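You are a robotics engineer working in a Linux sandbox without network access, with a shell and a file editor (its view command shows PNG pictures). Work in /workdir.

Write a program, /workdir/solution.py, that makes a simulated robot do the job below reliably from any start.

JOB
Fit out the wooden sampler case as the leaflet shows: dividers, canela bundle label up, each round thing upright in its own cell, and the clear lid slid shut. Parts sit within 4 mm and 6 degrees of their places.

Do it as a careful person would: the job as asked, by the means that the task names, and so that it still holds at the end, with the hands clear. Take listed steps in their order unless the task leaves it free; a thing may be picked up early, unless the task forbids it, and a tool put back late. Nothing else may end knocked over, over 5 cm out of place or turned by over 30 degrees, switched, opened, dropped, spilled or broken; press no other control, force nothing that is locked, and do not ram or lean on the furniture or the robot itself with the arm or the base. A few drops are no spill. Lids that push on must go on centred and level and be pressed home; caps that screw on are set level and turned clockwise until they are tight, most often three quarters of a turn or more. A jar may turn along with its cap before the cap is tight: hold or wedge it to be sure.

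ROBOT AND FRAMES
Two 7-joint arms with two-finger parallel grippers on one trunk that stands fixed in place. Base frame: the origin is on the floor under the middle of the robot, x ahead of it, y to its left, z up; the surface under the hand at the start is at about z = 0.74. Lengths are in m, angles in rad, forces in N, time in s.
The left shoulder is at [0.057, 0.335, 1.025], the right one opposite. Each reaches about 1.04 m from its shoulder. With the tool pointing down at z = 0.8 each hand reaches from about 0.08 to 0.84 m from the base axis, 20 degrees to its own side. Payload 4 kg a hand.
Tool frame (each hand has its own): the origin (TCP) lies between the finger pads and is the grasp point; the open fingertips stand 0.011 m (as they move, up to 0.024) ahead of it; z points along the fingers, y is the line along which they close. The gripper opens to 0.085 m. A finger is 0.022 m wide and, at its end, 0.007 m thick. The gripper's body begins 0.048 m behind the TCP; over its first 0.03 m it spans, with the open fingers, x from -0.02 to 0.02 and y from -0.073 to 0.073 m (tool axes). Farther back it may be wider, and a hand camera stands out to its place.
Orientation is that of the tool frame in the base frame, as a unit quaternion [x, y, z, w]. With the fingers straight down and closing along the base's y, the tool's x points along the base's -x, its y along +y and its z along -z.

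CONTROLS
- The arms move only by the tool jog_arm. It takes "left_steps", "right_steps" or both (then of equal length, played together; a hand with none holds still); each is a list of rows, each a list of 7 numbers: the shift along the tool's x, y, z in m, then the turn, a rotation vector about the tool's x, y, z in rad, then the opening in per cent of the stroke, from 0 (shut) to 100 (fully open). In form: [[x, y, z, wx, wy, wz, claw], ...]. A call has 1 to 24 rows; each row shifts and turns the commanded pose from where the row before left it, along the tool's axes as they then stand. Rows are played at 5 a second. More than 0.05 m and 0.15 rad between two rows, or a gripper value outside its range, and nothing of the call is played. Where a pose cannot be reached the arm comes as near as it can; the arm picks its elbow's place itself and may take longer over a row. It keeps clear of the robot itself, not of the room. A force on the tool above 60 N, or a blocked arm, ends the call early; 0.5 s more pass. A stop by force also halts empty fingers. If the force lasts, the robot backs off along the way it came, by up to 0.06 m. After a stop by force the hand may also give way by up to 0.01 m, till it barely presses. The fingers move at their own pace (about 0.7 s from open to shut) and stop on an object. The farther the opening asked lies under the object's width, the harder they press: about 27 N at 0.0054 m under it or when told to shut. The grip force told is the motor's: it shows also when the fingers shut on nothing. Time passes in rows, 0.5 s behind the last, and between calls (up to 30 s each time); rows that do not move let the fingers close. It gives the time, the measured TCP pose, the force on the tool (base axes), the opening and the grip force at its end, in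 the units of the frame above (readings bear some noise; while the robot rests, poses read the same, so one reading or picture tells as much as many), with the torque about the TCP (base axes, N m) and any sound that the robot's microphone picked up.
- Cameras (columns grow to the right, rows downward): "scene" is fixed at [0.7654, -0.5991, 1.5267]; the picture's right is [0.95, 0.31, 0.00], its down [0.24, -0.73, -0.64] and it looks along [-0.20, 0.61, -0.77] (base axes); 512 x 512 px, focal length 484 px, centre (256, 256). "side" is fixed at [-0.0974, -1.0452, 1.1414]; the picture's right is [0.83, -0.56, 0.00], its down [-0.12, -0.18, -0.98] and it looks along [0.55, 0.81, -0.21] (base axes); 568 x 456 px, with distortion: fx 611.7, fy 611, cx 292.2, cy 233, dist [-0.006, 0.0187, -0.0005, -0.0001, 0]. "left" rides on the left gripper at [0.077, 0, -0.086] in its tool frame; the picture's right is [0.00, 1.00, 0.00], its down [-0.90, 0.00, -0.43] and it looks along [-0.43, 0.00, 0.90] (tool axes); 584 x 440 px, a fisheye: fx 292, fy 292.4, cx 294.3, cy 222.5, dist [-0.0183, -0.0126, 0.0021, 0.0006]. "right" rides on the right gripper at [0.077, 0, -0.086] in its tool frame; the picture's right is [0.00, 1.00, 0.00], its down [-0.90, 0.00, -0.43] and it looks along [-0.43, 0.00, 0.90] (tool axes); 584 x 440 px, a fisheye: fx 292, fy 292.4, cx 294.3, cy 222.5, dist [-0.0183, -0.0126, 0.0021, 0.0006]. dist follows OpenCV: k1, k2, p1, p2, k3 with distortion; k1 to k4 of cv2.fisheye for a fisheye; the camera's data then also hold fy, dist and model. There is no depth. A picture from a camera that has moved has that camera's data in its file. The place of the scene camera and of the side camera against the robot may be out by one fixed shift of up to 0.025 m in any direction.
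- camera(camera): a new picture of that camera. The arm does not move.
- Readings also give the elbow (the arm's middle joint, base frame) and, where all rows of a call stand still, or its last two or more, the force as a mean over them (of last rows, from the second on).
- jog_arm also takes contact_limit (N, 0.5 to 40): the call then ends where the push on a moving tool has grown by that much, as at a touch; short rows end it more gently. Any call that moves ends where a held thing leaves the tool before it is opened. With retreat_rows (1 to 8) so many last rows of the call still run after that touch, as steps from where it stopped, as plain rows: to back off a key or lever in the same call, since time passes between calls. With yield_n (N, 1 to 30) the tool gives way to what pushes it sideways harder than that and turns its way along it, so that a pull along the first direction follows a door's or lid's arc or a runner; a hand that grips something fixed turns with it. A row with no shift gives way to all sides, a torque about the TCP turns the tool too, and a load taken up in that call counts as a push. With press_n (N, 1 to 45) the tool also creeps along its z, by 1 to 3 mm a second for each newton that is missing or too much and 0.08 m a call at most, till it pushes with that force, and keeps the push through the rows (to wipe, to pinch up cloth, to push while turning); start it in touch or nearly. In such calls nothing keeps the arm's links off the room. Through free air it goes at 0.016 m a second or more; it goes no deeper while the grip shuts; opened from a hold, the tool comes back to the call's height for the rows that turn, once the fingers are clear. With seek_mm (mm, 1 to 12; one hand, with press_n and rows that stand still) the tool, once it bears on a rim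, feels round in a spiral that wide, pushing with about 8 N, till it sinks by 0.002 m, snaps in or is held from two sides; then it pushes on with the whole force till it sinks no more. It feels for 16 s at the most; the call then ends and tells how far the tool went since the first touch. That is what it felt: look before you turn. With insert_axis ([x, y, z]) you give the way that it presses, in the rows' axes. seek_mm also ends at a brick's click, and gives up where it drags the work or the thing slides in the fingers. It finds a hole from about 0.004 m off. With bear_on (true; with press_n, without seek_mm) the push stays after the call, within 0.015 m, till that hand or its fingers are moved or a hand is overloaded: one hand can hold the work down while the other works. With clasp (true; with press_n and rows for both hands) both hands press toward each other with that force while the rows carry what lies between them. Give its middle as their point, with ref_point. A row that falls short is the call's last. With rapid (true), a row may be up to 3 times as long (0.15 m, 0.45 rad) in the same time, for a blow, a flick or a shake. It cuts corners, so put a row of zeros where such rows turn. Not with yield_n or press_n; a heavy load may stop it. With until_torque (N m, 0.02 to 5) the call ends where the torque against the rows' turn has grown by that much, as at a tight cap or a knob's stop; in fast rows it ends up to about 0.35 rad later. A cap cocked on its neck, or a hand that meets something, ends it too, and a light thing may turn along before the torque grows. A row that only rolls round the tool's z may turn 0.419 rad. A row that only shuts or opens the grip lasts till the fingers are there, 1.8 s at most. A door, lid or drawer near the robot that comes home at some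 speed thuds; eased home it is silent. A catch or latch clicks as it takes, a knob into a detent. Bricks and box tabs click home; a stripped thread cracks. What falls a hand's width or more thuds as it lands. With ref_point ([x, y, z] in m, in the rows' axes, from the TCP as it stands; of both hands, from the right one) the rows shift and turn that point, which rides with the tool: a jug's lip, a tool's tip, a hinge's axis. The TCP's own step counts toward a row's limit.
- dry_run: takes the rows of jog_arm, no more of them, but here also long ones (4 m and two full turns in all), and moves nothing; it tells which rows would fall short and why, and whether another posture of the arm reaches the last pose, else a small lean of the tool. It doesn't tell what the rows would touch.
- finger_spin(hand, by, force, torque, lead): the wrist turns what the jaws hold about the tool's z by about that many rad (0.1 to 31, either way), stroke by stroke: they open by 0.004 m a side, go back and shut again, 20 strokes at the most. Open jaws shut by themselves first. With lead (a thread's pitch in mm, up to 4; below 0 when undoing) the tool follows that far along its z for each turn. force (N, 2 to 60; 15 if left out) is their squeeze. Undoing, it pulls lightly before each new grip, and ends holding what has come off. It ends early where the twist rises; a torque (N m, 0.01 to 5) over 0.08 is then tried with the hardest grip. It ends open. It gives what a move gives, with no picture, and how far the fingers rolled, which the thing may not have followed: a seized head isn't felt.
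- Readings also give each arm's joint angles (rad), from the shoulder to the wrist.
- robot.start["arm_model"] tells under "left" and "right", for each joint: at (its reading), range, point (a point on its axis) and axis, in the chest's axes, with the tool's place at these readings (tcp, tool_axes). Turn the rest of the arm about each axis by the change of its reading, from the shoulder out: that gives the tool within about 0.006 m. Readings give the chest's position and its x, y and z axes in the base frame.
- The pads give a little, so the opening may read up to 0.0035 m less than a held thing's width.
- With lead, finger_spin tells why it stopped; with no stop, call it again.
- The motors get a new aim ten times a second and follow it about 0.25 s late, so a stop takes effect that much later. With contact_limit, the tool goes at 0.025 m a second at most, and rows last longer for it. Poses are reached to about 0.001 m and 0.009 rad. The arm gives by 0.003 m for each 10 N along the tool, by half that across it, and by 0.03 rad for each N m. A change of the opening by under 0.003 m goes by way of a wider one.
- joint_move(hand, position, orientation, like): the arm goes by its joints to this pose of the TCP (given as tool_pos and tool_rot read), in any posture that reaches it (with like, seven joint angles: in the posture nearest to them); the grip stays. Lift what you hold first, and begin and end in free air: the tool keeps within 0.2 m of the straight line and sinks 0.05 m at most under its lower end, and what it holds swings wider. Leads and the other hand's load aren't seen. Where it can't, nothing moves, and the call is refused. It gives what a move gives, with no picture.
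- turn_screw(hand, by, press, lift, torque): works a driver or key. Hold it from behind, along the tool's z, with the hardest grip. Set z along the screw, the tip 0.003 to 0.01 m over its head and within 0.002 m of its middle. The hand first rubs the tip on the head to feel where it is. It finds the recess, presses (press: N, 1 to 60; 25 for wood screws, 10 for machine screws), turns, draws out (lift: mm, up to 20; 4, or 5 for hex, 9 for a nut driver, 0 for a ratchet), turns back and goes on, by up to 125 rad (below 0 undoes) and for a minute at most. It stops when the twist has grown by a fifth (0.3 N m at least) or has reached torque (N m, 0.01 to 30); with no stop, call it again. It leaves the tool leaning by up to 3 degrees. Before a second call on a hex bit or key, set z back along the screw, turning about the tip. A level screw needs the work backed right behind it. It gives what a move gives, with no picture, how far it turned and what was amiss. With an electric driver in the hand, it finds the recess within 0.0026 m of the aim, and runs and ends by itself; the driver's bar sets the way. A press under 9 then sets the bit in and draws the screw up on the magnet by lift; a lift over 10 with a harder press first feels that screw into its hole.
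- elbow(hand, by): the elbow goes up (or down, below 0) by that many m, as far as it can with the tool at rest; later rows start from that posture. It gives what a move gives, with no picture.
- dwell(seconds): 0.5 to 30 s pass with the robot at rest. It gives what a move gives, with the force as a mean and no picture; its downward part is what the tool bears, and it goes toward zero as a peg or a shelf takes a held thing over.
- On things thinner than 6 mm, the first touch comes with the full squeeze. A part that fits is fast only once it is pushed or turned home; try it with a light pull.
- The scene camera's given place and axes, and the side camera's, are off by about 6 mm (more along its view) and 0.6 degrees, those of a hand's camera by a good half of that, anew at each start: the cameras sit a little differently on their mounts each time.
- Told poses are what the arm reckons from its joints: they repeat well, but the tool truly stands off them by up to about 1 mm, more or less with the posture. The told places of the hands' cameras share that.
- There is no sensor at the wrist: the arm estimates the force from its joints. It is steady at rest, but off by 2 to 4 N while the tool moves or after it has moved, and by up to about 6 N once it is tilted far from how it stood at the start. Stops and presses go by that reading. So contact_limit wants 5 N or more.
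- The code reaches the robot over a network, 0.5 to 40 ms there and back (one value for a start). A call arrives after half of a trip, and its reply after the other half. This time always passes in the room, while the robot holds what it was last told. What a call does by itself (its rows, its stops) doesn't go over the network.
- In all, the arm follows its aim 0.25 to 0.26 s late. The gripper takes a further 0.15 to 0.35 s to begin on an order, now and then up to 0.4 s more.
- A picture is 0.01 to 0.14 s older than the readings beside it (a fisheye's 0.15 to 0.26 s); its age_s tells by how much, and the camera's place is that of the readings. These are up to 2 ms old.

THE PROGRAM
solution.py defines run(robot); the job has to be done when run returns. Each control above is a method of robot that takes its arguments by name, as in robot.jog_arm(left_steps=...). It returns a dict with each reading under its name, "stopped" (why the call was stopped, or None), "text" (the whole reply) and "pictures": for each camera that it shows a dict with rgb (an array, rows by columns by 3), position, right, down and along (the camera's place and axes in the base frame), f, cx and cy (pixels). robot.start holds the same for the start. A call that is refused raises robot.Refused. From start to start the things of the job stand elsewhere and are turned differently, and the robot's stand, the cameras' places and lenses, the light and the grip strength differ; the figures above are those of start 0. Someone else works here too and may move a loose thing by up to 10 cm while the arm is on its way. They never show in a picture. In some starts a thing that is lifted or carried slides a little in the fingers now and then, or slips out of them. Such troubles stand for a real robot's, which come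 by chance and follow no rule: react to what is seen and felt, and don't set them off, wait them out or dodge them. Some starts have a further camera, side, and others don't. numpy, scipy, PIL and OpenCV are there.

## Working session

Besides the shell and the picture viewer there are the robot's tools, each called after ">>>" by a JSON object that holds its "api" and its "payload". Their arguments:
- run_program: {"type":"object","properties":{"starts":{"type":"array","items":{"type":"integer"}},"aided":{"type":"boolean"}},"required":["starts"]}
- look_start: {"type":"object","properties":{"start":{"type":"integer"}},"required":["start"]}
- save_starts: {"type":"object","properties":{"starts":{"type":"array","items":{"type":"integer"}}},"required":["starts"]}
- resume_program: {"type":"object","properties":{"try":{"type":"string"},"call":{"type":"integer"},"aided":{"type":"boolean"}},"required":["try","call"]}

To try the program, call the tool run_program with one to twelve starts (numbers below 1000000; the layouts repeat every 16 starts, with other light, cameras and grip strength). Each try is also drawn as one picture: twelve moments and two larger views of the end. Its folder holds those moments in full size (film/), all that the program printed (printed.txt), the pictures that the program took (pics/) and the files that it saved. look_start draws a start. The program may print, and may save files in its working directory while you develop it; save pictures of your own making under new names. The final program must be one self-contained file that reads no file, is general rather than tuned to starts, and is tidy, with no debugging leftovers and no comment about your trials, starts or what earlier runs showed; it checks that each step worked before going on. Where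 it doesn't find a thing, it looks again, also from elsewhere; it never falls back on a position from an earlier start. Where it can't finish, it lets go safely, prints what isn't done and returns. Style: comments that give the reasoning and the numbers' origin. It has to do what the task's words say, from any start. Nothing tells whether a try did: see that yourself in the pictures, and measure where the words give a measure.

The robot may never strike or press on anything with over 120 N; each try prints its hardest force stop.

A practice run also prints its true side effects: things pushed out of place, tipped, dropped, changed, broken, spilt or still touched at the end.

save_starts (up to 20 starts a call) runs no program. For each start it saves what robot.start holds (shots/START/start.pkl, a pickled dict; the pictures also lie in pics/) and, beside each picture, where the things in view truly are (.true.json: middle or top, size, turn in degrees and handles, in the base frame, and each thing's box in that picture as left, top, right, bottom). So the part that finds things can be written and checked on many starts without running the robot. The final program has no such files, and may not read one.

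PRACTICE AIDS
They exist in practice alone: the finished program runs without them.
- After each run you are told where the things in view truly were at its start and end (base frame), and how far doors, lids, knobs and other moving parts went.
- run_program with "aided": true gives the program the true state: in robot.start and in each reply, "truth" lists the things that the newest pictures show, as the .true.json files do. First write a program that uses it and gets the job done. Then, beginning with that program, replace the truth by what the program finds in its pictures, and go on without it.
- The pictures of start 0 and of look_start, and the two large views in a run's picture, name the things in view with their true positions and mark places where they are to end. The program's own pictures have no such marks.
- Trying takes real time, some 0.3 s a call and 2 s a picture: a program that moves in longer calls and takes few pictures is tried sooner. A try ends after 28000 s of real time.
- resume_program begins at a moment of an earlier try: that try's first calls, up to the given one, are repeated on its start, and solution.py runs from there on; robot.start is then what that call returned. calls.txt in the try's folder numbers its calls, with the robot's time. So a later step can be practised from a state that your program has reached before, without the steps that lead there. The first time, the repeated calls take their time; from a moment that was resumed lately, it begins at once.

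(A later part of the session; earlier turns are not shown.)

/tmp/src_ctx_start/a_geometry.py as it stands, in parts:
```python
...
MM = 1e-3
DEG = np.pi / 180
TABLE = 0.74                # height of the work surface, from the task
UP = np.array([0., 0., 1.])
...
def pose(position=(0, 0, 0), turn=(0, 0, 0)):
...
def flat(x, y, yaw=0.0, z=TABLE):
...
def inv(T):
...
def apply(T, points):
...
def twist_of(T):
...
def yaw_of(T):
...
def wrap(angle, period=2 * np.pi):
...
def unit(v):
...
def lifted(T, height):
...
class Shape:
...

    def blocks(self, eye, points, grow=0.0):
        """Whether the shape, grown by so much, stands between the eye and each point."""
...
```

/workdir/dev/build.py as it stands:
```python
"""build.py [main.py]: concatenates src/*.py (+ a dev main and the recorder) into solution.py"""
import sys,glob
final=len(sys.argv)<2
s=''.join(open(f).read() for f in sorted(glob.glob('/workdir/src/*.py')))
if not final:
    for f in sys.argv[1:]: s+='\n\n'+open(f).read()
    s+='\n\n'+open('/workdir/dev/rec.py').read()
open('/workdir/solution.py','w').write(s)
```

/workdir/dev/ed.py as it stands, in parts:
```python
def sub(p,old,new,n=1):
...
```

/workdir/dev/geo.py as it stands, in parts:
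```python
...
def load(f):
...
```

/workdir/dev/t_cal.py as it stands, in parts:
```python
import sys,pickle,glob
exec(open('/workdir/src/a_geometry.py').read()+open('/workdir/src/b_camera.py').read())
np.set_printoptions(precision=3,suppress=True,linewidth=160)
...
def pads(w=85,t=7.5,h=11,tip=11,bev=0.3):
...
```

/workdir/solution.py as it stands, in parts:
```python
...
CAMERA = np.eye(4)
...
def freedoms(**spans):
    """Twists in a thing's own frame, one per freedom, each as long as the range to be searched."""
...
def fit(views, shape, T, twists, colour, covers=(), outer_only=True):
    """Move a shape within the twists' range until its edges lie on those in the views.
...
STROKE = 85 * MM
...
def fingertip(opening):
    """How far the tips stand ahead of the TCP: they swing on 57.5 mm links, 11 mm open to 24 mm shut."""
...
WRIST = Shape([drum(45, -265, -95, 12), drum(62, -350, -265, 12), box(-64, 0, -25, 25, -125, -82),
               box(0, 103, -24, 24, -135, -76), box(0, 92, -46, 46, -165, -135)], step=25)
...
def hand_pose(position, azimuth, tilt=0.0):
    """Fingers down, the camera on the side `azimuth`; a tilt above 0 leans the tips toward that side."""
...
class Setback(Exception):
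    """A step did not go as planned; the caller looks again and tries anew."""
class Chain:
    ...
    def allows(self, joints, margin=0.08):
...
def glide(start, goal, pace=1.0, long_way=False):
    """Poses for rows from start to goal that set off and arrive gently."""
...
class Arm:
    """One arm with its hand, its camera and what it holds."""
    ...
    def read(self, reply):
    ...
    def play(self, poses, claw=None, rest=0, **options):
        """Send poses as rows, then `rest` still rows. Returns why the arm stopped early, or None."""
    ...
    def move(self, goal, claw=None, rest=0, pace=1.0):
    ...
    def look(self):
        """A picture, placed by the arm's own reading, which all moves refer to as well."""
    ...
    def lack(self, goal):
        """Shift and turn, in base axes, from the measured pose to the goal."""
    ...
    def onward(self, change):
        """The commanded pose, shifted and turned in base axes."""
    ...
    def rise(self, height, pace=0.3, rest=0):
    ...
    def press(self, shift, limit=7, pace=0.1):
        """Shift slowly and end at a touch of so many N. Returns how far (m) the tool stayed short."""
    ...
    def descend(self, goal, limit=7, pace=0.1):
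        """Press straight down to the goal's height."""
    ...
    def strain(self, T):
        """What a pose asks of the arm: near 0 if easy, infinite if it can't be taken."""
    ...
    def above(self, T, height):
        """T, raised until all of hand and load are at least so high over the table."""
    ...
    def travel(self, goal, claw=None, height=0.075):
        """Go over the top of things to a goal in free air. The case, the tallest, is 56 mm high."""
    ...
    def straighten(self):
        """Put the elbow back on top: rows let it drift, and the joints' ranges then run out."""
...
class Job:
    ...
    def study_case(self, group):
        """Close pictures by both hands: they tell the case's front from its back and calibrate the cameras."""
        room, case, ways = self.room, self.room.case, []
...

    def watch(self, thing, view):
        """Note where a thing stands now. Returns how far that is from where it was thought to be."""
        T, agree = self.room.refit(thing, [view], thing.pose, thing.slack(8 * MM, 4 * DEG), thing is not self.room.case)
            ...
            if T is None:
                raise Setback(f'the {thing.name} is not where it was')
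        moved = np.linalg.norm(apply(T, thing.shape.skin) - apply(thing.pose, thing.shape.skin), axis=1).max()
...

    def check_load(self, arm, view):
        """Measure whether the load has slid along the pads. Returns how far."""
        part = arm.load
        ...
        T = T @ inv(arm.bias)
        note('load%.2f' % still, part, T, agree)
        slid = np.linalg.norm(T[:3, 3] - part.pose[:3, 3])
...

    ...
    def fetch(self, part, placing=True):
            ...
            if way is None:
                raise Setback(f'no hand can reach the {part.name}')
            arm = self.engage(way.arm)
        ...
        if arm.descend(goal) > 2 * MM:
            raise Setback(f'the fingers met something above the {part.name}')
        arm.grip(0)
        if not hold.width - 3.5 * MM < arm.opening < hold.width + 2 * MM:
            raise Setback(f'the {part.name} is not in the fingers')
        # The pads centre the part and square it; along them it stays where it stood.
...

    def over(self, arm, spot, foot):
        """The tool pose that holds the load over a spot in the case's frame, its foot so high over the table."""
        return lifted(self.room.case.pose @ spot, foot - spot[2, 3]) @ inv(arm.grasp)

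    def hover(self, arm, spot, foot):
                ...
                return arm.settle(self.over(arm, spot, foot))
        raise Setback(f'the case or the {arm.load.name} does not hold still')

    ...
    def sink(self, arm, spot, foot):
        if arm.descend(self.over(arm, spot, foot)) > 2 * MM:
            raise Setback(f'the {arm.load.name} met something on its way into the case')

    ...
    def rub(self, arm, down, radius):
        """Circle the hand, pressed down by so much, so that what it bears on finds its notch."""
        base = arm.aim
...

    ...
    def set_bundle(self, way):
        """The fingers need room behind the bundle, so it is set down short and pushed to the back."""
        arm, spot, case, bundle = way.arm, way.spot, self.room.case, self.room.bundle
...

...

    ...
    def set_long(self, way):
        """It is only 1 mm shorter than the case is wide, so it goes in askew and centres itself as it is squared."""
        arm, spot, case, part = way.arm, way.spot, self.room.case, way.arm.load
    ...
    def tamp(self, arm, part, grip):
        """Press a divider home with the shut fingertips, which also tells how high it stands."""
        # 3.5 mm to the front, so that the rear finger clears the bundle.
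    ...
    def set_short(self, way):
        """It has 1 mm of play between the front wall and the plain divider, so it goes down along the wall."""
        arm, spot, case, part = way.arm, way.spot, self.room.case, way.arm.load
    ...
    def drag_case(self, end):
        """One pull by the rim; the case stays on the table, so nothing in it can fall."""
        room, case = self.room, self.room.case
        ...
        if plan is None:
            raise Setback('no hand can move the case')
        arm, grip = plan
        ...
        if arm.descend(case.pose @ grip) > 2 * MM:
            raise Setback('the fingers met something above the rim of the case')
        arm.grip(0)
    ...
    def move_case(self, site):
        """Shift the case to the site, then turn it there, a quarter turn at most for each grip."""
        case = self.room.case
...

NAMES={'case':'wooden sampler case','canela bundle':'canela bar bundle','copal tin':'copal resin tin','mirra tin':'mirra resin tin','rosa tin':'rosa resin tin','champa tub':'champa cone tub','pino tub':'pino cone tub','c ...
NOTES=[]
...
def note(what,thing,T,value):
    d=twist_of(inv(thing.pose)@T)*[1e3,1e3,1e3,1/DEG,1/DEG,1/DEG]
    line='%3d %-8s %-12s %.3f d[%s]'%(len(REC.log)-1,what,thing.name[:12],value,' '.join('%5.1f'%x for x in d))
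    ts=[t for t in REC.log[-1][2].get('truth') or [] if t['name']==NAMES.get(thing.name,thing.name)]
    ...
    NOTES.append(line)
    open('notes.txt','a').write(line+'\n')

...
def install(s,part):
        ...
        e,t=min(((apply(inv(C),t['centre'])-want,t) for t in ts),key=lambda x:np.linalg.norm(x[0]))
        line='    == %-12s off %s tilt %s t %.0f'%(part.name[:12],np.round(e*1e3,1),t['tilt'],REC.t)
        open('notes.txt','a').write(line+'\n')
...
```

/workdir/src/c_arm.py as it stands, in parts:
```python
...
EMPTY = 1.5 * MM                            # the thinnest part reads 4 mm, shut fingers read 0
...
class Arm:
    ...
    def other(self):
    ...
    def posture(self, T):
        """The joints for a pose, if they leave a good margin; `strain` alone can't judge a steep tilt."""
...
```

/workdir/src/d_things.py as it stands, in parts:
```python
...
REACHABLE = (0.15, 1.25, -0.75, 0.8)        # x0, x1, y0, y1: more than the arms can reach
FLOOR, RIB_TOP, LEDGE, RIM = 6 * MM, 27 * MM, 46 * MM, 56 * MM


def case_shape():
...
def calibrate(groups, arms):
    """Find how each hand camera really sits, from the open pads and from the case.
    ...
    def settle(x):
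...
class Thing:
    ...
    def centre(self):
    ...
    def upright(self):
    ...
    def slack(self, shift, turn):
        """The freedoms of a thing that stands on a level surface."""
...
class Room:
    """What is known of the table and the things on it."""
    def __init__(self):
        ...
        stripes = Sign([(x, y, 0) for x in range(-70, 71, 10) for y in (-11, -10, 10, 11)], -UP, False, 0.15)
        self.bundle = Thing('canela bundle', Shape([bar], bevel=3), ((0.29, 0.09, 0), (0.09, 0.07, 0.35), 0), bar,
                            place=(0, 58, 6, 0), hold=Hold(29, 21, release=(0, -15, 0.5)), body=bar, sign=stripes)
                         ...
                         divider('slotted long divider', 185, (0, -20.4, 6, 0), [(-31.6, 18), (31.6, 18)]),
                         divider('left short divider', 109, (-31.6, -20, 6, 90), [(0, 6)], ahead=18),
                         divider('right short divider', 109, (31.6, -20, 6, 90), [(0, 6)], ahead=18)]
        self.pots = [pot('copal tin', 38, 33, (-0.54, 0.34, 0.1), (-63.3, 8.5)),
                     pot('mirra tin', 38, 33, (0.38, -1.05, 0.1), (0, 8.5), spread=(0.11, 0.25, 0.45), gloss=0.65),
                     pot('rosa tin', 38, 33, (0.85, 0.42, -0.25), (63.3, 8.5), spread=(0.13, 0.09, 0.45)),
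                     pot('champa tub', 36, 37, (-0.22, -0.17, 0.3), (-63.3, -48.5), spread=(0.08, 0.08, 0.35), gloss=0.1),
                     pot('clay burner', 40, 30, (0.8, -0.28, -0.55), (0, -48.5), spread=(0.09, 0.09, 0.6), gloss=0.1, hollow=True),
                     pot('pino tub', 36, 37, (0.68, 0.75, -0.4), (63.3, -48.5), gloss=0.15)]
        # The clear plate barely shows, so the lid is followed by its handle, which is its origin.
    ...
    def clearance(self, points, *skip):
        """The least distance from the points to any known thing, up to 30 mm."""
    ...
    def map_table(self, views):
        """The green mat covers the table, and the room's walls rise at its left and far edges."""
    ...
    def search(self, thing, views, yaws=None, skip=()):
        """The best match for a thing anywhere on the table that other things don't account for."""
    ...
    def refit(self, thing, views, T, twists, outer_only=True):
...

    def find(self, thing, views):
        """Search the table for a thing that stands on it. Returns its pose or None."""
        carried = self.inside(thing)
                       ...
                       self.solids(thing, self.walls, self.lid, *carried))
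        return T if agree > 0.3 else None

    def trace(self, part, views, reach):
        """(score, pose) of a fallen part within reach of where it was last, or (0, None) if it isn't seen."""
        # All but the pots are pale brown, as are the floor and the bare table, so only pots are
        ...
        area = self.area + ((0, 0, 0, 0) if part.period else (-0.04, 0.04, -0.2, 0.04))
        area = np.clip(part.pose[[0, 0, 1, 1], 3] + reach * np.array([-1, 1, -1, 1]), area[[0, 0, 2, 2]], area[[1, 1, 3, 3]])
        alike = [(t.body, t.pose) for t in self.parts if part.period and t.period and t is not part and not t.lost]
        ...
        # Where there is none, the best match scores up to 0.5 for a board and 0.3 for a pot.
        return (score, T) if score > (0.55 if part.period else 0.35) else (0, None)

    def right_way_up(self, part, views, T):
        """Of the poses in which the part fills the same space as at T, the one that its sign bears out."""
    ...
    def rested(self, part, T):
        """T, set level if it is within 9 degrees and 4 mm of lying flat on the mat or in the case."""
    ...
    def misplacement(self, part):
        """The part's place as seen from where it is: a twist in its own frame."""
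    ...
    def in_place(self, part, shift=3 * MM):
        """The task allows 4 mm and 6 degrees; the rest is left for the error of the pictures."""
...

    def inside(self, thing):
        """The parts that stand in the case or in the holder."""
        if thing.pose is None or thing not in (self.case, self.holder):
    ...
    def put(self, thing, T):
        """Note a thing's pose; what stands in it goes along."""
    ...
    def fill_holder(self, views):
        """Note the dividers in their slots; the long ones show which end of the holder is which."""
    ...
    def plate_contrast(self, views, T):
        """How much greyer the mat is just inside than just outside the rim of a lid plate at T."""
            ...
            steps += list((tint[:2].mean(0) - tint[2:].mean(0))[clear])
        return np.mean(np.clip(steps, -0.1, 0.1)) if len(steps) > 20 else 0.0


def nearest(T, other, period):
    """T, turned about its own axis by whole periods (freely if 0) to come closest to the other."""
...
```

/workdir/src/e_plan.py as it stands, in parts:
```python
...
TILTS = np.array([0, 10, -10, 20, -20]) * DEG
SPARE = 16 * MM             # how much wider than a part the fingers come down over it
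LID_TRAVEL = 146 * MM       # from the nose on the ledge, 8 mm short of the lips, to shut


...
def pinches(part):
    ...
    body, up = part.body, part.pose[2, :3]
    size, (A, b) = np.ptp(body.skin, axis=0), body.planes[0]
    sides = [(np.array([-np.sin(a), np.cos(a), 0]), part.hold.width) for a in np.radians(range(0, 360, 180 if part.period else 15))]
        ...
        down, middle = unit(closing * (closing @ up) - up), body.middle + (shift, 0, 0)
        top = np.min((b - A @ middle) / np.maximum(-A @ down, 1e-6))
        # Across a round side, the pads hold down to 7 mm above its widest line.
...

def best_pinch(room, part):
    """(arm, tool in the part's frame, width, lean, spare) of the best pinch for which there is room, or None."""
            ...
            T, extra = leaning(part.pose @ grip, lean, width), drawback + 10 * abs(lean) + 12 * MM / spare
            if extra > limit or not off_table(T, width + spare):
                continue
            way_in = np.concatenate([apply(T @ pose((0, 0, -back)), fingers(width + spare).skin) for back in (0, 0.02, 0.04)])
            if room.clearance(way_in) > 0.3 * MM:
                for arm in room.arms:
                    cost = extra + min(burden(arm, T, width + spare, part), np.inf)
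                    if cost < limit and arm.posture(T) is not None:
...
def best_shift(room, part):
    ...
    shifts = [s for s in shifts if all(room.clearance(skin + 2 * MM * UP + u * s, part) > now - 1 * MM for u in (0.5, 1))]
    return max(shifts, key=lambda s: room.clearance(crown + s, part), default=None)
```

```bash
cd /workdir/dev; cat > ../src/f_job.py <<'E'


# ---------------------------------------------------------------- the job

class Job:
    def __init__(self, robot):
        self.robot, self.room = robot, Room()
        self.right, self.left = self.room.arms = [Arm(robot, side, self.room) for side in ('right', 'left')]
        self.surveys = 0
        self.failed_pinches = []

    # ------------------------------------------------------------ looking

    def park(self, arm):
        if np.linalg.norm(arm.lack(arm.berth)[:3]) > 0.02:
            arm.travel(arm.berth)

    def engage(self, arm):
        self.park(arm.other)
        return arm

    def survey(self):
        """Pictures of the whole table from 0.3 m above it, each time from other places."""
        back, aside = ((0, 0), (0.08, -0.06), (0.04, 0.05))[self.surveys % 3]
        self.surveys += 1
        views = []
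        for arm, x, y, azimuth in ((self.right, 0.56, -0.2, 90), (self.left, 0.56, 0.28, -90),
                                   (self.left, 0.55, 0.28, 0), (self.right, 0.58, -0.05, 0)):
            # At first both hands may stay out, each on its own side.
            if len(views) == 3 or arm.other.tool[1, 3] * np.sign(y) > -0.05:
                self.engage(arm)
            arm.travel(hand_pose((x - back, y + aside, 1.05), azimuth * DEG), claw=STROKE)
            arm.straighten()
            arm.run([], rest=2)
            views.append(arm.look())
        return views

    def vantage(self, target, offsets, arms=None):
        """A picture of a point from one of the offsets, or as near to one as a camera can come."""
        arms = [arm for arm in self.room.arms if arm.load] or arms or self.room.arms
        options = []
        for arm, offset, (back, up), azimuth, tilt in itertools.product(
                arms, offsets, ((0, 0), (0.05, 0.02), (0.1, 0.05), (0.2, 0.05)), np.radians(range(0, 360, 30)), np.radians([0, 20])):
            eye = target + offset + up * UP + back * unit(np.r_[(0.5, 0) - target[:2], 0])
            T = hand_pose(eye, azimuth, tilt) @ pose(-CAMERA[:3, 3])
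            astray = np.arccos(unit(target - eye) @ (T @ CAMERA)[:3, 2])
            options.append((3 * astray ** 2 + 20 * back + 2 * tilt + 0.5 * np.linalg.norm(arm.lack(T)[:3]) + arm.strain(T), arm, T))
        for cost, arm, T in sorted(options, key=lambda option: option[0]):
            if cost < np.inf and burden(arm, T, STROKE, arm.load) < 1.5 and arm.posture(T) is not None:
                self.engage(arm).travel(T, claw=None if arm.load else STROKE)
                return arm.look()
        raise Setback('no camera can get there')

    def seek(self, thing, views):
        """The pose of a thing that stands on the table; if the views don't show it, others are taken."""
        for _ in range(3):
            T = self.room.find(thing, views)
            if T is not None:
                return T
            views = [self.vantage(thing.centre, [(0, 0, 0.3)])] if self.right.load or self.left.load else self.survey()
        raise Setback(f'the {thing.name} is nowhere to be seen')

    def take_stock(self):
        room = self.room
        views = [arm.look() for arm in room.arms] + self.survey()
        room.map_table(views)
        group = [views, self.seek(room.case, views)]
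        calibrate([group], room.arms)
        room.case.pose = group[1]
        room.map_table(views)
        room.leaflet.pose = room.search(room.leaflet, views, np.arange(-99, -80, 1.5) * DEG)[1]
        room.holder.pose = self.seek(room.holder, views)
        room.fill_holder(views)
        for part in (*room.pots, room.bundle, room.lid):
            T = room.find(part, views)
            part.pose, part.lost = (room.case.pose, True) if T is None else (T, False)
        room.lid.pose = room.face_lid(views, room.lid.pose, 0)
        self.study_case(group)

    def study_case(self, group):
        """Close pictures by both hands: they tell the case's front from its back and calibrate the cameras."""
        room, case, ways = self.room, self.room.case, []
        for arm in room.arms:
            views = [self.vantage(case.centre, [(0, 0, 0.19) + side * case.pose[:3, 1] for side in (-0.06, 0.06)], [arm])]
            self.watch(case, views[0])
            ways.append([(views, *room.refit(case, views, case.pose @ pose(turn=a * UP), case.slack(8 * MM, 3 * DEG), False))
                         for a in (0, np.pi)])
        print('case', np.round([[f[2] for f in w] for w in ways], 2).tolist())
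        groups = [[views, T] for views, T, _ in max(zip(*ways), key=lambda fits: sum(f[2] for f in fits))]
        group[1] = nearest(group[1], groups[0][1], np.pi)
        print('misfit %.3f' % calibrate([group, *groups], room.arms))
        case.pose = groups[-1][1]

    def watch(self, thing, view):
        """Note where a thing stands now. Returns how far that is from where it was thought to be."""
        room = self.room
        # Against the case's wood, a part's edges are fainter than against the mat.
        least = 0.45 if thing in room.inside(room.case) else 0.6
        T, agree = room.refit(thing, [view], thing.pose, thing.slack(8 * MM, 4 * DEG), thing is not room.case)
        note('watch', thing, T, agree)
        if agree < least:
            T = room.find(thing, [view], sure=True) if thing.face and least == 0.6 else None
            if T is None:
                raise Setback(f'the {thing.name} is not where it was', lost=thing)
        moved = np.linalg.norm(apply(T, thing.shape.skin) - apply(thing.pose, thing.shape.skin), axis=1).max()
        room.put(thing, T)
        return moved

    def check_load(self, arm, view):
        """Measure whether the load has slid along the pads. Returns how far."""
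        part = arm.load
        if arm.opening < arm.width - 4 * MM:
            raise Setback(f'the {part.name} sits badly in the fingers')
        seen = part.pose @ arm.bias
        still = fit([view], part.look, seen, freedoms(x=0.3 * MM, z=0.3 * MM), part.colour)[1]
        T, agree = fit([view], part.look, seen, freedoms(x=4 * MM, z=11 * MM), part.colour)
        T = T @ inv(arm.bias)
        note('load%.2f' % still, part, T, agree)
        slid = np.linalg.norm(T[:3, 3] - part.pose[:3, 3])
        # The camera sees a divider edge-on, which tells too little; that one is checked by touch.
        if slid < 2.5 * MM or agree < still + 0.1 or part in self.room.dividers:
            return 0.0
        part.pose, arm.grasp = T, inv(arm.tool) @ T
        return slid

    def locate(self, part):
        """Find a part that has fallen or was moved, whichever way it lies."""
        room = self.room
        views = [self.vantage(part.centre * (1, 1, 0) + TABLE * UP, [(0, 0, 0.28)])]
        for thing in (room.case, room.holder):
            if np.linalg.norm((thing.centre - part.centre)[:2]) < 0.15:
                self.watch(thing, views[0])
        last = part.pose
        for reach in (0.22, 2.0):
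            views = views if reach < 1 else self.survey()
            T = room.trace(part, views, reach)
            if T is not None:
                part.pose = T
                T = self.examine(part, views[:reach < 1])
            if T is not None:
                part.pose, part.lost = room.face_lid(views, T, yaw_of(last)) if part is room.lid else T, False
                note('located', part, part.pose, 0)
                return
        part.pose = last
        raise Setback(f'the {part.name} is nowhere to be seen')

    def examine(self, part, views):
        """The pose of a part that was glimpsed, from slanting views of a pot's ends or a long part's sides."""
        room, seen = self.room, []
        for _ in range(3):
            axis = np.cross(part.pose[:3, 0], UP) if part.period else part.pose[:3, 2] * (1, 1, 0)
            axis = unit(axis) if np.linalg.norm(axis) > 0.5 else np.array([0., 1., 0.])
            if any(abs(axis @ other) > 0.75 for other in seen):
                break
            seen.append(axis)
            views = views + [self.vantage(part.centre, [side * axis + 0.16 * UP]) for side in (0.12, -0.12)]
            T = room.trace(part, views, part.body.radius + 0.03)
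            if T is None:
                return None
            part.pose = T
        T = room.rested(part, room.right_way_up(part, views, part.pose))
        if T[2, 2] > np.cos(1 * DEG):
            T = room.refit(part, views, T, part.slack(2 * MM, 2 * DEG))[0]
        return T

    def review(self):
        """Look once more at all that is in the case."""
        room = self.room
        view = self.vantage(room.case.centre, [(0, 0, 0.2)])
        self.watch(room.case, view)
        for part in room.parts[:-1]:
            self.watch(part, view)
            if not room.in_place(part, 4 * MM):
                raise Setback(f'the {part.name} is out of its place', lost=part)

    # ------------------------------------------------------------ taking and setting down

    def seize(self, arm, part, grip, width):
        arm.grip(0)
        if not max(width - 4 * MM, EMPTY) < arm.opening < width + 2 * MM:
            raise Setback(f'the {part.name} is not in the fingers', lost=part)
        # The pads centre the part and square it; along them it stays where it stood.
        arm.load, arm.width, arm.grasp = part, width, inv(grip)
        arm.grasp[[0, 2], 3] = (inv(arm.tool) @ part.pose)[[0, 2], 3]
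        part.pose = arm.tool @ arm.grasp

    def take(self, part, placing=True):
        """Take hold of a part that stands upright. Returns the way that was chosen."""
        room, hold = self.room, part.hold
        for _ in range(4):
            way = choose(room, part, placing)
            if way is None:
                raise Setback(f'no hand can reach the {part.name}')
            arm = self.engage(way.arm)
            arm.travel(lifted(way.pick(part), hold.depth + 25 * MM), claw=hold.width + SPARE)
            view = arm.look()
            # One divider looks like the next, so it is the holder that tells which is which.
            if part in room.inside(room.holder) and self.watch(room.holder, view) > 10 * MM:
                continue
            if self.watch(part, view) < 10 * MM:
                break
        else:
            raise Setback(f'the {part.name} does not hold still', lost=part)
        goal = way.pick(part)
        arm.settle(lifted(goal, hold.depth + 4 * MM))
        if arm.descend(goal) > 2 * MM:
            raise Setback(f'the fingers met something above the {part.name}', lost=part)
        self.seize(arm, part, way.grip, hold.width)
        return way

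    def fetch(self, part, placing=True):
        """Take a part and lift it; a picture notes how it sits in the fingers, for later comparison."""
        way = self.take(part, placing)
        arm = way.arm
        seen, agree = fit([arm.look()], part.look, part.pose, freedoms(x=2 * MM, z=2 * MM), part.colour)
        note('bias', part, seen, agree)
        arm.bias = inv(part.pose) @ seen
        arm.rise(20 * MM)
        return way

    def over(self, arm, spot, foot):
        """The tool pose that holds the load over a spot in the case's frame, its foot so high over the table."""
        return lifted(self.room.case.pose @ spot, foot - spot[2, 3]) @ inv(arm.grasp)

    def steady(self, arm):
        """Whether a picture finds the case and the load where they were thought to be."""
        view = arm.look()
        return self.watch(self.room.case, view) + self.check_load(arm, view) < 3 * MM

    def carry(self, arm, spot):
        """Bring the load over a spot, 19 mm above the case's rim."""
        for _ in range(4):
            arm.travel(self.over(arm, spot, 75 * MM))
            if self.steady(arm):
                break
        goal = self.over(arm, spot, spot[2, 3])
        if arm.strain(goal) == np.inf or self.room.clearance(apply(goal, WRIST.skin), arm.load) < 5 * MM:
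            raise Setback('the case is no longer within easy reach')
        arm.settle(self.over(arm, spot, 75 * MM))

    def sink(self, arm, spot, foot):
        if arm.descend(self.over(arm, spot, foot)) > 2 * MM:
            raise Setback(f'the {arm.load.name} met something on its way into the case')

    def hover(self, arm, spot, foot):
        """Lower the load to just above where it goes in, and aim anew from close by."""
        self.sink(arm, spot, foot)
        for _ in range(3):
            arm.settle(self.over(arm, spot, foot))
            if self.steady(arm):
                return arm.settle(self.over(arm, spot, foot))
            if np.linalg.norm(arm.lack(self.over(arm, spot, foot))[:2]) > 8 * MM:
                break
        raise Setback(f'the case or the {arm.load.name} does not hold still')

    def let_go(self, arm, T, spare=2.5 * MM):
        part, arm.load = arm.load, None
        part.pose = T
        arm.grip(arm.width + spare)

    def withdraw(self, arm):
        arm.move(arm.above(arm.aim, 0.065), rest=2, pace=0.3)

    def put_down(self, arm, path=()):
        """Set the load on a free place of the mat, as near to upright as the grip allows."""
        part, spot = arm.load, free_spot(arm, path)
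        arm.travel(lifted(spot, 25 * MM) @ inv(arm.grasp))
        arm.settle(lifted(spot, 25 * MM) @ inv(arm.grasp))
        arm.descend(lifted(spot, -10 * MM) @ inv(arm.grasp), limit=6, pace=0.05)
        self.let_go(arm, spot, SPARE)
        part.lost = not part.upright
        arm.move(arm.aim @ pose((0, 0, -40 * MM)), pace=0.3)
        self.withdraw(arm)

    def rub(self, arm, down, radius):
        """Circle the hand, pressed down by so much, so that what it bears on finds its notch."""
        base = arm.aim
        ring = [pose((r * np.cos(a), r * np.sin(a), -down)) @ base
                for a, r in zip(np.arange(20) * np.pi / 4, np.minimum(np.linspace(0.5, 1.5, 20), 1) * radius)]
        arm.run([*ring, lifted(base, -down), base])

    def bed(self, arm, goal):
        """Press down to the goal, rubbing where it sticks. Returns whether the tool got there."""
        for radius in (1.5 * MM, 2.5 * MM, None):
            # The arm gives 0.3 mm a newton, so 3 mm beyond the goal make a firm touch.
            arm.descend(lifted(goal, -3 * MM), limit=8, pace=0.07)
            high = -arm.lack(goal)[2]
            note('bed', self.room.case, self.room.case.pose, high / MM)
            if high < 2.5 * MM or not radius:
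                return high < 2.5 * MM
            self.rub(arm, 2 * MM, radius)

    def tamp(self, arm, part, grip):
        """Press a divider home with the shut fingertips, which also tells how high it stands."""
        # The plain one is pressed 3.5 mm to the front, so that the rear finger clears the bundle.
        aside = -3.5 * MM * self.room.case.pose[:3, 1] * (part is self.room.dividers[0])
        goal = pose(aside + part.hold.depth * UP) @ part.pose @ grip
        arm.rise(arm.lack(goal)[2] + 28 * MM)
        arm.move(lifted(goal, 28 * MM), claw=0, rest=2)
        arm.settle(lifted(goal, 28 * MM))
        if not self.bed(arm, goal):
            raise Setback(f'the {part.name} does not go down', lost=part)

    def seat(self, way):
        """Push a divider down into its notches and let it go."""
        arm, part = way.arm, way.arm.load
        home = self.bed(arm, self.over(arm, way.spot, FLOOR))
        self.let_go(arm, self.room.case.pose @ way.spot)
        if not home:
            self.tamp(arm, part, way.grip)

    # ------------------------------------------------------------ the steps of the leaflet

    def set_bundle(self, way):
        """The fingers need room behind the bundle, so it is set down short and pushed to the back."""
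        arm, spot, case, bundle = way.arm, way.spot, self.room.case, self.room.bundle
        self.set_pot(way)
        self.withdraw(arm)

        def tool(y, azimuth):
            # The open fingers' edges, 11 mm from the TCP, bear on its face, 14.5 mm from its middle.
            return case.pose @ hand_pose((0, y - 25.5 * MM, 12 * MM + fingertip(STROKE)), azimuth)

        start, end = spot[1, 3] - 7 * MM, bundle.place[1, 3]
        azimuth = min((np.pi / 2, -np.pi / 2), key=lambda azimuth: burden(arm, tool(end, azimuth), STROKE, bundle))
        arm.travel(lifted(tool(start, azimuth), 0.055), claw=STROKE)
        if self.watch(case, arm.look()) > 10 * MM:
            raise Setback('the case has been moved')
        arm.settle(lifted(tool(start, azimuth), 0.055))
        if arm.descend(tool(start, azimuth)) > 2 * MM:
            raise Setback('the fingers met something in front of the bundle', lost=bundle)
        arm.move(arm.onward(arm.lack(tool(end, azimuth))), pace=0.05, rest=1)
        arm.move(tool(end - 5 * MM, azimuth))
        bundle.pose = case.pose @ nearest(bundle.place, spot, np.pi)

    def set_long(self, way):
        """It is only 1 mm shorter than the case is wide, so it goes in askew and centres itself as it is squared."""
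        arm, spot, part = way.arm, way.spot, way.arm.load
        askew = min((spot @ pose(turn=a * DEG * UP) for a in (15, -15)),
                    key=lambda T: burden(arm, self.over(arm, T, 43 * MM), arm.width, part))
        self.carry(arm, askew)
        self.sink(arm, askew, 43 * MM)        # 3 mm above the bundle, 3 mm below the groove
        arm.move(arm.onward(arm.lack(self.over(arm, spot, 43 * MM)) * (0, 0, 0, 0, 0, 1)), pace=0.25)
        self.hover(arm, spot, 31 * MM)
        if spot[2, 3] < RIB_TOP:
            return self.seat(way)
        # There is no room for a finger between it and the bundle: it slides down between the pads.
        self.let_go(arm, lifted(self.room.case.pose @ spot, FLOOR - spot[2, 3]))
        self.rub(arm, 0, 2.5 * MM)
        self.tamp(arm, part, way.grip)

    def set_short(self, way):
        """It has 1 mm of play between the front wall and the plain divider, so it goes down along the wall."""
        clear = pose((0, 4 * MM, 0)) @ way.spot
        self.carry(way.arm, clear)
        self.hover(way.arm, clear, 34 * MM)
        way.arm.settle(self.over(way.arm, pose((0, -1 * MM, 0)) @ way.spot, 34 * MM), pace=0.05)
        self.seat(way)

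    def set_pot(self, way):
        arm, spot = way.arm, way.spot
        self.carry(arm, spot)
        self.hover(arm, spot, 33 * MM)
        # A part that has slid down in the fingers meets the floor early, which does no harm.
        if arm.descend(self.over(arm, spot, spot[2, 3])) > 12 * MM:
            raise Setback(f'the {arm.load.name} met something on its way down')
        self.let_go(arm, lifted(self.room.case.pose @ spot, FLOOR - spot[2, 3]))

    def set_lid(self, way):
        """The plate has 3 mm of play between the cheeks: one edge goes in first, and guides the other."""
        arm, spot = way.arm, way.spot

        def tool(side, outward, roll, height):
            edge = pose((side * 96 * MM, 0, 0))
            T = spot @ pose((side * outward, 0, height)) @ edge @ pose(turn=(0, side * roll, 0)) @ inv(edge)
            return self.over(arm, T, T[2, 3])

        # Near its shut place the camera has the whole case in view.
        self.carry(arm, pose((0, 0.8 * LID_TRAVEL, 0)) @ spot)
        side = min((1, -1), key=lambda side: arm.strain(tool(side, 0, 4 * DEG, 0.06)))
        arm.move(tool(side, -3 * MM, 4 * DEG, 18 * MM), rest=2, pace=0.5)
        self.check_load(arm, arm.look())
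        arm.settle(tool(side, -3 * MM, 4 * DEG, 18 * MM))
        if arm.descend(tool(side, -3 * MM, 4 * DEG, 1.5 * MM)) > 2 * MM:
            raise Setback('the lid met something above the ledge')
        arm.settle(tool(side, 2.5 * MM, 4 * DEG, 1.5 * MM), pace=0.1)
        arm.move(arm.onward(arm.lack(tool(side, 2.5 * MM, 0, 1.5 * MM))), rest=1, pace=0.1)
        self.check_load(arm, arm.look())
        self.slide_lid(arm)

    def slide_lid(self, arm):
        """Slide the lid home from wherever it lies on the ledge."""
        room, case, lid = self.room, self.room.case, self.room.lid

        def gap():
            return room.misplacement(lid)[1]

        # Held by its grooves alone it would bind, so it is carried until over half of it is in.
        while gap() > 60 * MM:
            arm.settle(self.over(arm, pose((0, -gap(), 0)) @ lid.place, LEDGE), pace=0.1)
            short, view = arm.press(case.pose[:3, 1] * 30 * MM), arm.look()
            note('pushed', lid, lid.pose, short / MM)
            self.check_load(arm, view)
            if short + self.watch(case, view) > 10 * MM:
                arm.move(pose(case.pose[:3, 1] * (gap() - LID_TRAVEL - 5 * MM)) @ arm.aim, pace=0.15)
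                raise Setback('the lid has jammed')
        # One pad pushes it the rest of the way; once it is shut, the case slides along.
        self.let_go(arm, lid.pose, 3 * MM)
        arm.press(case.pose[:3, 1] * (gap() + 4 * MM))
        lid.pose = case.pose @ lid.place
        arm.move(pose(case.pose[:3, 1] * -1.5 * MM) @ arm.aim)

    # ------------------------------------------------------------ moving the case

    def drag_case(self, end):
        """One pull by the rim; the case stays on the table, so nothing in it can fall."""
        room, case = self.room, self.room.case
        plan = best_drag(room, end)
        if plan is None:
            raise Setback('no hand can move the case')
        arm, grip = plan
        self.engage(arm).travel(lifted(case.pose @ grip, 45 * MM), claw=9 * MM + SPARE)
        arm.straighten()
        arm.run([], rest=2)
        if self.watch(case, arm.look()) > 15 * MM:
            raise Setback('the case has been moved')
        arm.settle(lifted(case.pose @ grip, 16 * MM))
        if arm.descend(case.pose @ grip) > 2 * MM:
            raise Setback('the fingers met something above the rim of the case', lost=case)
        arm.grip(0)
        held = inv(case.pose) @ arm.aim
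        stop = arm.play([T @ held for T in glide(case.pose, end, pace=0.2)], rest=1)
        note('dragged', case, end, arm.opening / MM)
        end = arm.tool @ inv(held) if stop else end
        room.put(case, flat(*end[:2, 3], yaw_of(end)))
        arm.grip(9 * MM + SPARE)
        arm.rise(45 * MM, rest=2)
        self.watch(case, arm.look())

    def move_case(self, site):
        """Shift the case to the site, then turn it there, a quarter turn at most for each grip."""
        case = self.room.case
        path = between(case.pose, site)
        for pot in in_the_way(self.room, path):
            self.put_down(self.fetch(pot, placing=False).arm, path)
        for _ in range(8):
            turn = wrap(yaw_of(site) - yaw_of(case.pose))
            if np.linalg.norm(site[:2, 3] - case.pose[:2, 3]) > 12 * MM:
                self.drag_case(flat(*site[:2, 3], yaw_of(case.pose)))
            elif abs(turn) > 6 * DEG:
                self.drag_case(flat(*site[:2, 3], yaw_of(case.pose) + turn / np.ceil(abs(turn) / (95 * DEG))))
            else:
                return

    # ------------------------------------------------------------ mishaps

    def rake(self, part, shift):
        """Shift a part by pressing the shut fingertips on its top."""
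        top = part.centre + part.body.depth(part.body.middle, part.pose[2, :3]) * UP
        options = []
        for arm, azimuth, tilt in itertools.product(self.room.arms, np.radians(range(0, 360, 15)), TILTS):
            T = hand_pose(top + 11 * MM * abs(np.sin(tilt)) * UP, azimuth, tilt) @ pose((0, 0, -fingertip(0)))
            options.append((max(burden(arm, pose(s) @ T, 0, part) for s in (0 * shift, shift)) + 6 * abs(tilt), arm, T))
        cost, arm, T = min(options, key=lambda option: option[0])
        if cost == np.inf:
            raise Setback(f'no hand can get at the {part.name}')
        self.engage(arm).travel(lifted(T, 30 * MM), claw=0)
        arm.settle(lifted(T, 30 * MM))
        part.lost = True
        arm.descend(lifted(T, -6 * MM), limit=5, pace=0.05)
        arm.move(pose(shift) @ arm.aim, rest=1, pace=0.05)
        part.pose = pose(shift) @ part.pose
        self.withdraw(arm)

    def hand_over(self, giver):
        """Pass a long part to the other hand, which turns it by a quarter. Returns the arm that holds it."""
        part, taker, meeting = giver.load, giver.other, best_meeting(giver)
        if meeting is None:
            return giver
        T, grip, width = meeting
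        giver.travel(T @ inv(giver.grasp))
        goal = part.pose @ grip
        taker.travel(goal @ pose((0, 0, -STANDOFF)), claw=width + 2 * SPARE)
        try:
            taker.settle(goal @ pose((0, 0, -40 * MM)))
            giver.run([], rest=1)
            if taker.press(taker.lack(goal)[:3]) > 3 * MM:
                raise Setback(f'the hands met over the {part.name}')
            self.seize(taker, part, grip, width)
            self.let_go(giver, part.pose, SPARE)
        finally:
            free = giver if taker.load else taker
            free.move(free.aim @ pose((0, 0, -STANDOFF)), claw=free.opening + SPARE * (free is taker), pace=0.5)
        return self.engage(taker)

    def rescue(self, part):
        """Pinch a part as it lies and set it on the mat, nearer to upright; or else make room for that."""
        pinch = best_pinch(self.room, part, self.failed_pinches)
        if pinch is None:
            return self.rake(part, best_shift(self.room, part))
        arm, grip, width, lean, spare = pinch
        goal = leaning(part.pose @ grip, lean, width)
        print('  pinch', arm.side, 'w%.0f lean %.0f spare %.0f' % (width / MM, lean / DEG, spare / MM), np.round(grip[:3, 2], 2), np.round(apply(grip, (0, 0, fingertip(width))) / MM))
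        self.failed_pinches.append(goal)
        self.engage(arm).travel(goal @ pose((0, 0, -45 * MM)), claw=width + spare)
        arm.settle(goal @ pose((0, 0, -45 * MM)))
        # A board that lies flat is so low that the tips must feel for what it lies on.
        beyond = 3 * MM * (apply(goal, (0, 0, fingertip(width)))[2] < apply(part.pose, part.body.skin)[:, 2].min() + 2 * MM)
        if arm.press(arm.lack(goal)[:3] + beyond * goal[:3, 2], limit=6, pace=0.07) > beyond + 3 * MM:
            raise Setback(f'the fingers met something at the {part.name}', lost=part)
        self.seize(arm, part, grip, width)
        arm.rise(25 * MM, rest=1)
        self.failed_pinches.pop()
        if part.period and best_rest(part, grip, width)[0]:
            arm = self.hand_over(arm)
        self.put_down(arm)

    def recover(self):
        """Free the hands, and find all that is lost."""
        room = self.room
        for arm in room.arms:
            if not arm.load and arm.claw < arm.opening - EMPTY:
                arm.grip(arm.opening + 5 * MM)
            if not np.allclose(arm.above(arm.aim, 0.06), arm.aim):
                self.withdraw(arm)
        for thing in (room.case, room.holder):
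            if thing.lost:
                room.put(thing, self.seek(thing, [self.vantage(thing.centre, [(0, 0, 0.28)])]))
                thing.lost = False
        for arm in room.arms:
            if arm.load:
                self.put_down(arm)
        for part in room.parts:
            if part.lost:
                self.locate(part)

    # ------------------------------------------------------------ the whole

    def install(self, part):
        """Take an upright part to its place, and look where it has come to stand."""
        room = self.room
        if part is room.lid and room.in_grooves():
            arm = self.take(part).arm
            self.slide_lid(arm)
        else:
            if part is room.lid:
                self.review()
            way = choose(room, part)
            if way is None or way.cost > COMFORT:
                site = better_site(room, part, way.cost if way else np.inf)
                print(part.name, way and round(way.cost, 1), 'site', site is not None and np.round([*site[:2, 3], yaw_of(site) / DEG], 2))
                if site is not None:
                    self.move_case(site)
            step = (self.set_bundle if part is room.bundle else self.set_lid if part is room.lid else
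                    self.set_pot if part in room.pots else self.set_long if part in room.dividers[:2] else self.set_short)
            way = self.fetch(part)
            arm = way.arm
            step(way)
        self.withdraw(arm)
        view = arm.look()
        self.watch(room.case, view)
        self.watch(part, view)
        if not room.in_place(part):
            raise Setback(f'the {part.name} is not in its place', lost=part)

    def advance(self, part):
        """Whatever brings a part nearer to its place, from how it lies now."""
        room, off = self.room, self.room.misplacement(part)
        if room.in_place(part):
            part.fitted = True
        elif part in (room.bundle, *room.pots) and part.upright and room.in_place(part, 18 * MM) and abs(off[2]) < 2 * MM:
            self.rake(part, part.pose[:3, :3] @ off[:3])
        elif part is room.lid and room.in_grooves() or part.upright and choose(room, part, placing=False):
            self.install(part)
        else:
            self.rescue(part)

    def attempt(self, action, *arguments):
        """Returns whether the action went through."""
        try:
            action(*arguments)
        except (Setback, self.robot.Refused) as trouble:
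            print(f'Setback: {trouble}.', len(REC.log))
            return False
        return True

    def work(self):
        if not any(self.attempt(self.take_stock) for _ in range(3)):
            return
        # A part takes two rounds if all goes well, and up to about eight after a bad fall.
        rounds = dict.fromkeys(self.room.parts, 16)
        while True:
            part = next((part for part in self.room.parts if not part.fitted), None)
            if part is None or not rounds[part]:
                return
            rounds[part] -= 1
            if self.attempt(self.recover):
                self.attempt(self.advance, part)

    def leave(self, arm):
        """Set down what the hand still holds, and take it out of the way."""
        if arm.load and not self.attempt(self.put_down, arm) and arm.load:
            arm.press(-0.3 * UP)
            self.let_go(arm, arm.load.pose, SPARE)
        elif arm.claw < arm.opening - EMPTY:
            arm.grip(arm.opening + 5 * MM)
        self.withdraw(arm)
        self.park(arm)


def note(what, thing, T, value):
    pass


def run(robot):
    job = Job(robot)
    job.work()
    for arm in sorted(job.room.arms, key=lambda arm: not arm.load):
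        job.attempt(job.leave, arm)
    undone = [part.name for part in job.room.parts if not part.fitted]
    print('Not in place: ' + ', '.join(undone) + '.' if undone else 'The case is fitted out and shut.')
E
python3 - <<'E'
from ed import *
sub('a_geometry.py','''    def blocks(self, eye''','''    def depth(self, point, direction):
        """How far it is from a point inside a single prism to its surface."""
        A, b = self.planes[0]
        return np.min((b - A @ point) / np.maximum(A @ direction, 1e-6))

    def blocks(self, eye''')
sub('e_plan.py',"size, (A, b) = np.ptp(body.skin, axis=0), body.planes[0]","size = np.ptp(body.skin, axis=0)")
sub('e_plan.py',"top = np.min((b - A @ middle) / np.maximum(-A @ down, 1e-6))","top = body.depth(middle, -down)")
sub('e_plan.py',"def best_pinch(room, part):","def best_pinch(room, part, failed):")
sub('e_plan.py',"""            if extra > limit or not off_table(T, width + spare):
                continue
""","""            if extra > limit or not off_table(T, width + spare) or any(
                    np.all(np.abs(twist_of(inv(T) @ other)) < np.repeat([8 * MM, 20 * DEG], 3)) for other in failed):
                continue
""")
sub('e_plan.py',"extra + min(burden(arm, T, width + spare, part), np.inf)","extra + burden(arm, T, width + spare, part)")
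sub('e_plan.py',"room.clearance(crown + s, part), default=None)","room.clearance(crown + s, part), default=np.zeros(3))")
sub('d_things.py','''    def find(self, thing, views):
        """Search the table for a thing that stands on it. Returns its pose or None."""''','''    def find(self, thing, views, sure=False):
        """Search the table for a thing that stands on it. Returns its pose or None.

        Close views can be `sure`: they show a fallen pot's outline to differ from a standing one's.
        """''')
sub('d_things.py',"return T if agree > 0.3 else None","return T if agree > (0.65 if sure else 0.3) else None")
sub('d_things.py','''"""(score, pose) of a fallen part within reach of where it was last, or (0, None) if it isn't seen."""''','''"""The pose of a fallen part within reach of where it was last, or None if it isn't seen."""''')
sub('d_things.py',"np.clip(part.pose[[0, 0, 1, 1], 3] +","np.clip(part.centre[[0, 0, 1, 1]] +")
sub('d_things.py',"        return (score, T) if score > (0.55 if part.period else 0.35) else (0, None)","        note('trace', part, part.pose if T is None else T, score)\n        return T if score > (0.55 if part.period else 0.35) else None")
sub('d_things.py','''    def inside(self, thing):
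''','''    def in_grooves(self):
        """Whether the lid lies on the ledge with its nose under the lips."""
        x, y, z, *turn = self.misplacement(self.lid)
        return abs(x) < 6 * MM and y < LID_TRAVEL - 8 * MM and -4 * MM < z < 12 * MM and np.linalg.norm(turn) < 10 * DEG

    def inside(self, thing):
''')
sub('d_things.py','''def nearest(T''','''    def face_lid(self, views, T, yaw):
        """The handle looks the same from both sides; the plate decides, or else the likelier yaw."""
        return max((T @ pose(turn=a * UP) for a in (0, np.pi)),
                   key=lambda T: self.plate_contrast(views, T) + (0 if yaw is None else 0.01 * np.cos(yaw_of(T) - yaw)))


def nearest(T''')
sub('d_things.py',"else 0.0\n\n\n    def face_lid","else 0.0\n\n    def face_lid")
sub('f_job.py',"room.face_lid(views, room.lid.pose, 0)","room.face_lid(views, room.lid.pose, None)")
sub('e_plan.py',"LID_TRAVEL = 146 * MM       # from the nose on the ledge, 8 mm short of the lips, to shut\n","")
sub('d_things.py',"FLOOR, RIB_TOP, LEDGE, RIM = 6 * MM, 27 * MM, 46 * MM, 56 * MM\n","FLOOR, RIB_TOP, LEDGE, RIM = 6 * MM, 27 * MM, 46 * MM, 56 * MM\nLID_TRAVEL = 146 * MM                       # from the nose on the ledge, 8 mm short of the lips, to shut\n")
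E
cat > notes.py <<'E'
NAMES={'case':'wooden sampler case','canela bundle':'canela bar bundle','copal tin':'copal resin tin','mirra tin':'mirra resin tin','rosa tin':'rosa resin tin','champa tub':'champa cone tub','pino tub':'pino cone tub','clay burner':'clay cone burner','lid':'clear sliding lid','left short divider':'short divider','right short divider':'short divider'}
NOTES=[]
_init=Job.__init__
def _keep(s,robot):
    global JOB
    JOB=s; _init(s,robot)
Job.__init__=_keep
def jot(line):
    NOTES.append(line); open('notes.txt','a').write(line+'\n')
def truth_now():
    tr=[x for x in REC.log if x[2].get('truth')]
    return tr[-1][2]['truth'] if tr else []
def note(what,thing,T,value):
    d=twist_of(inv(thing.pose)@T)*[1e3,1e3,1e3,1/DEG,1/DEG,1/DEG]
    line='%3d %-8s %-12s %.3f d[%s]'%(len(REC.log)-1,what,thing.name[:12],value,' '.join('%5.1f'%x for x in d))
    ts=[t for t in truth_now() if t['name']==NAMES.get(thing.name,thing.name)]
    if ts and what not in('bed','pushed'):
        c=apply(T,thing.shape.middle); t=min(ts,key=lambda t:np.linalg.norm(t['centre']-c))
        e=(c-t['centre'])@T[:3,:3]*1e3; line+=' err[%5.1f %5.1f %5.1f] yaw %4.0f tilt %s/%.0f'%(*e,wrap(yaw_of(T)/DEG-t['yaw'],90),t['tilt'],np.arccos(np.clip(T[2,2],-1,1))/DEG)
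    jot(line)
    if what=='located': print(' ',line[:26],line[line.find('err'):] if ts else 'tilt %.0f'%(np.arccos(np.clip(T[2,2],-1,1))/DEG))
_sb=Setback.__init__
def _sbi(s,m,lost=None): jot('%3d SETBACK %s'%(len(REC.log)-1,m)); _sb(s,m,lost)
Setback.__init__=_sbi
_advance=Job.advance
def advance(s,part):
    _advance(s,part)
    if not part.fitted: return
    tr=truth_now()
    cs=[t for t in tr if t['name']==NAMES['case']]; ts=[t for t in tr if t['name']==NAMES.get(part.name,part.name)]
    if cs and ts:
        C=s.room.case.pose.copy(); C[:2,3]=cs[0]['centre'][:2]; want=apply(part.place,part.shape.middle)
        e,t=min(((apply(inv(C),t['centre'])-want,t) for t in ts),key=lambda x:np.linalg.norm(x[0]))
        line='    == %-12s off %s tilt %s t %.0f'%(part.name[:12],np.round(e*1e3,1),t['tilt'],REC.t)
        jot(line)
        if np.abs(e).max()>.003 or t['tilt']>3: print(line)
Job.advance=advance
E
python3 plan.py 0 2 12 2>&1 | tail; cd ..; python3 dev/build.py dev/notes.py; python3 -c "import ast;ast.parse(open('solution.py').read())"; python3 -m pyflakes solution.py 2>/dev/null | head
```

```text
0 r4.1 l5.9 l3.4 l3.2 l3.7 l2.4 l2.1 l3.2 l5.6 l3.3 l5.6 r1.7 7s
2 [canel 9.9 -> [-8  0  0] 0s] aside pino 0.12 Dl r4.4 l6.0 l2.9 l3.2 l3.2 l2.4 l2.1 r2.5 l5.8 l2.3 r5.7 r1.6 11s
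12 r2.6 l5.9 l3.4 l3.7 l3.2 l3.1 l2.1 l2.4 l5.5 l3.3 r5.5 [lid inf -> [ -4   0 -90] 0s] Dr Dr r1.3 10s
```

```bash
cd /workdir; sed -i 's/np.sign(y) > -0.05/np.sign(y) > -0.14/' src/f_job.py; python3 dev/build.py dev/notes.py
```

```text
(no output)
```

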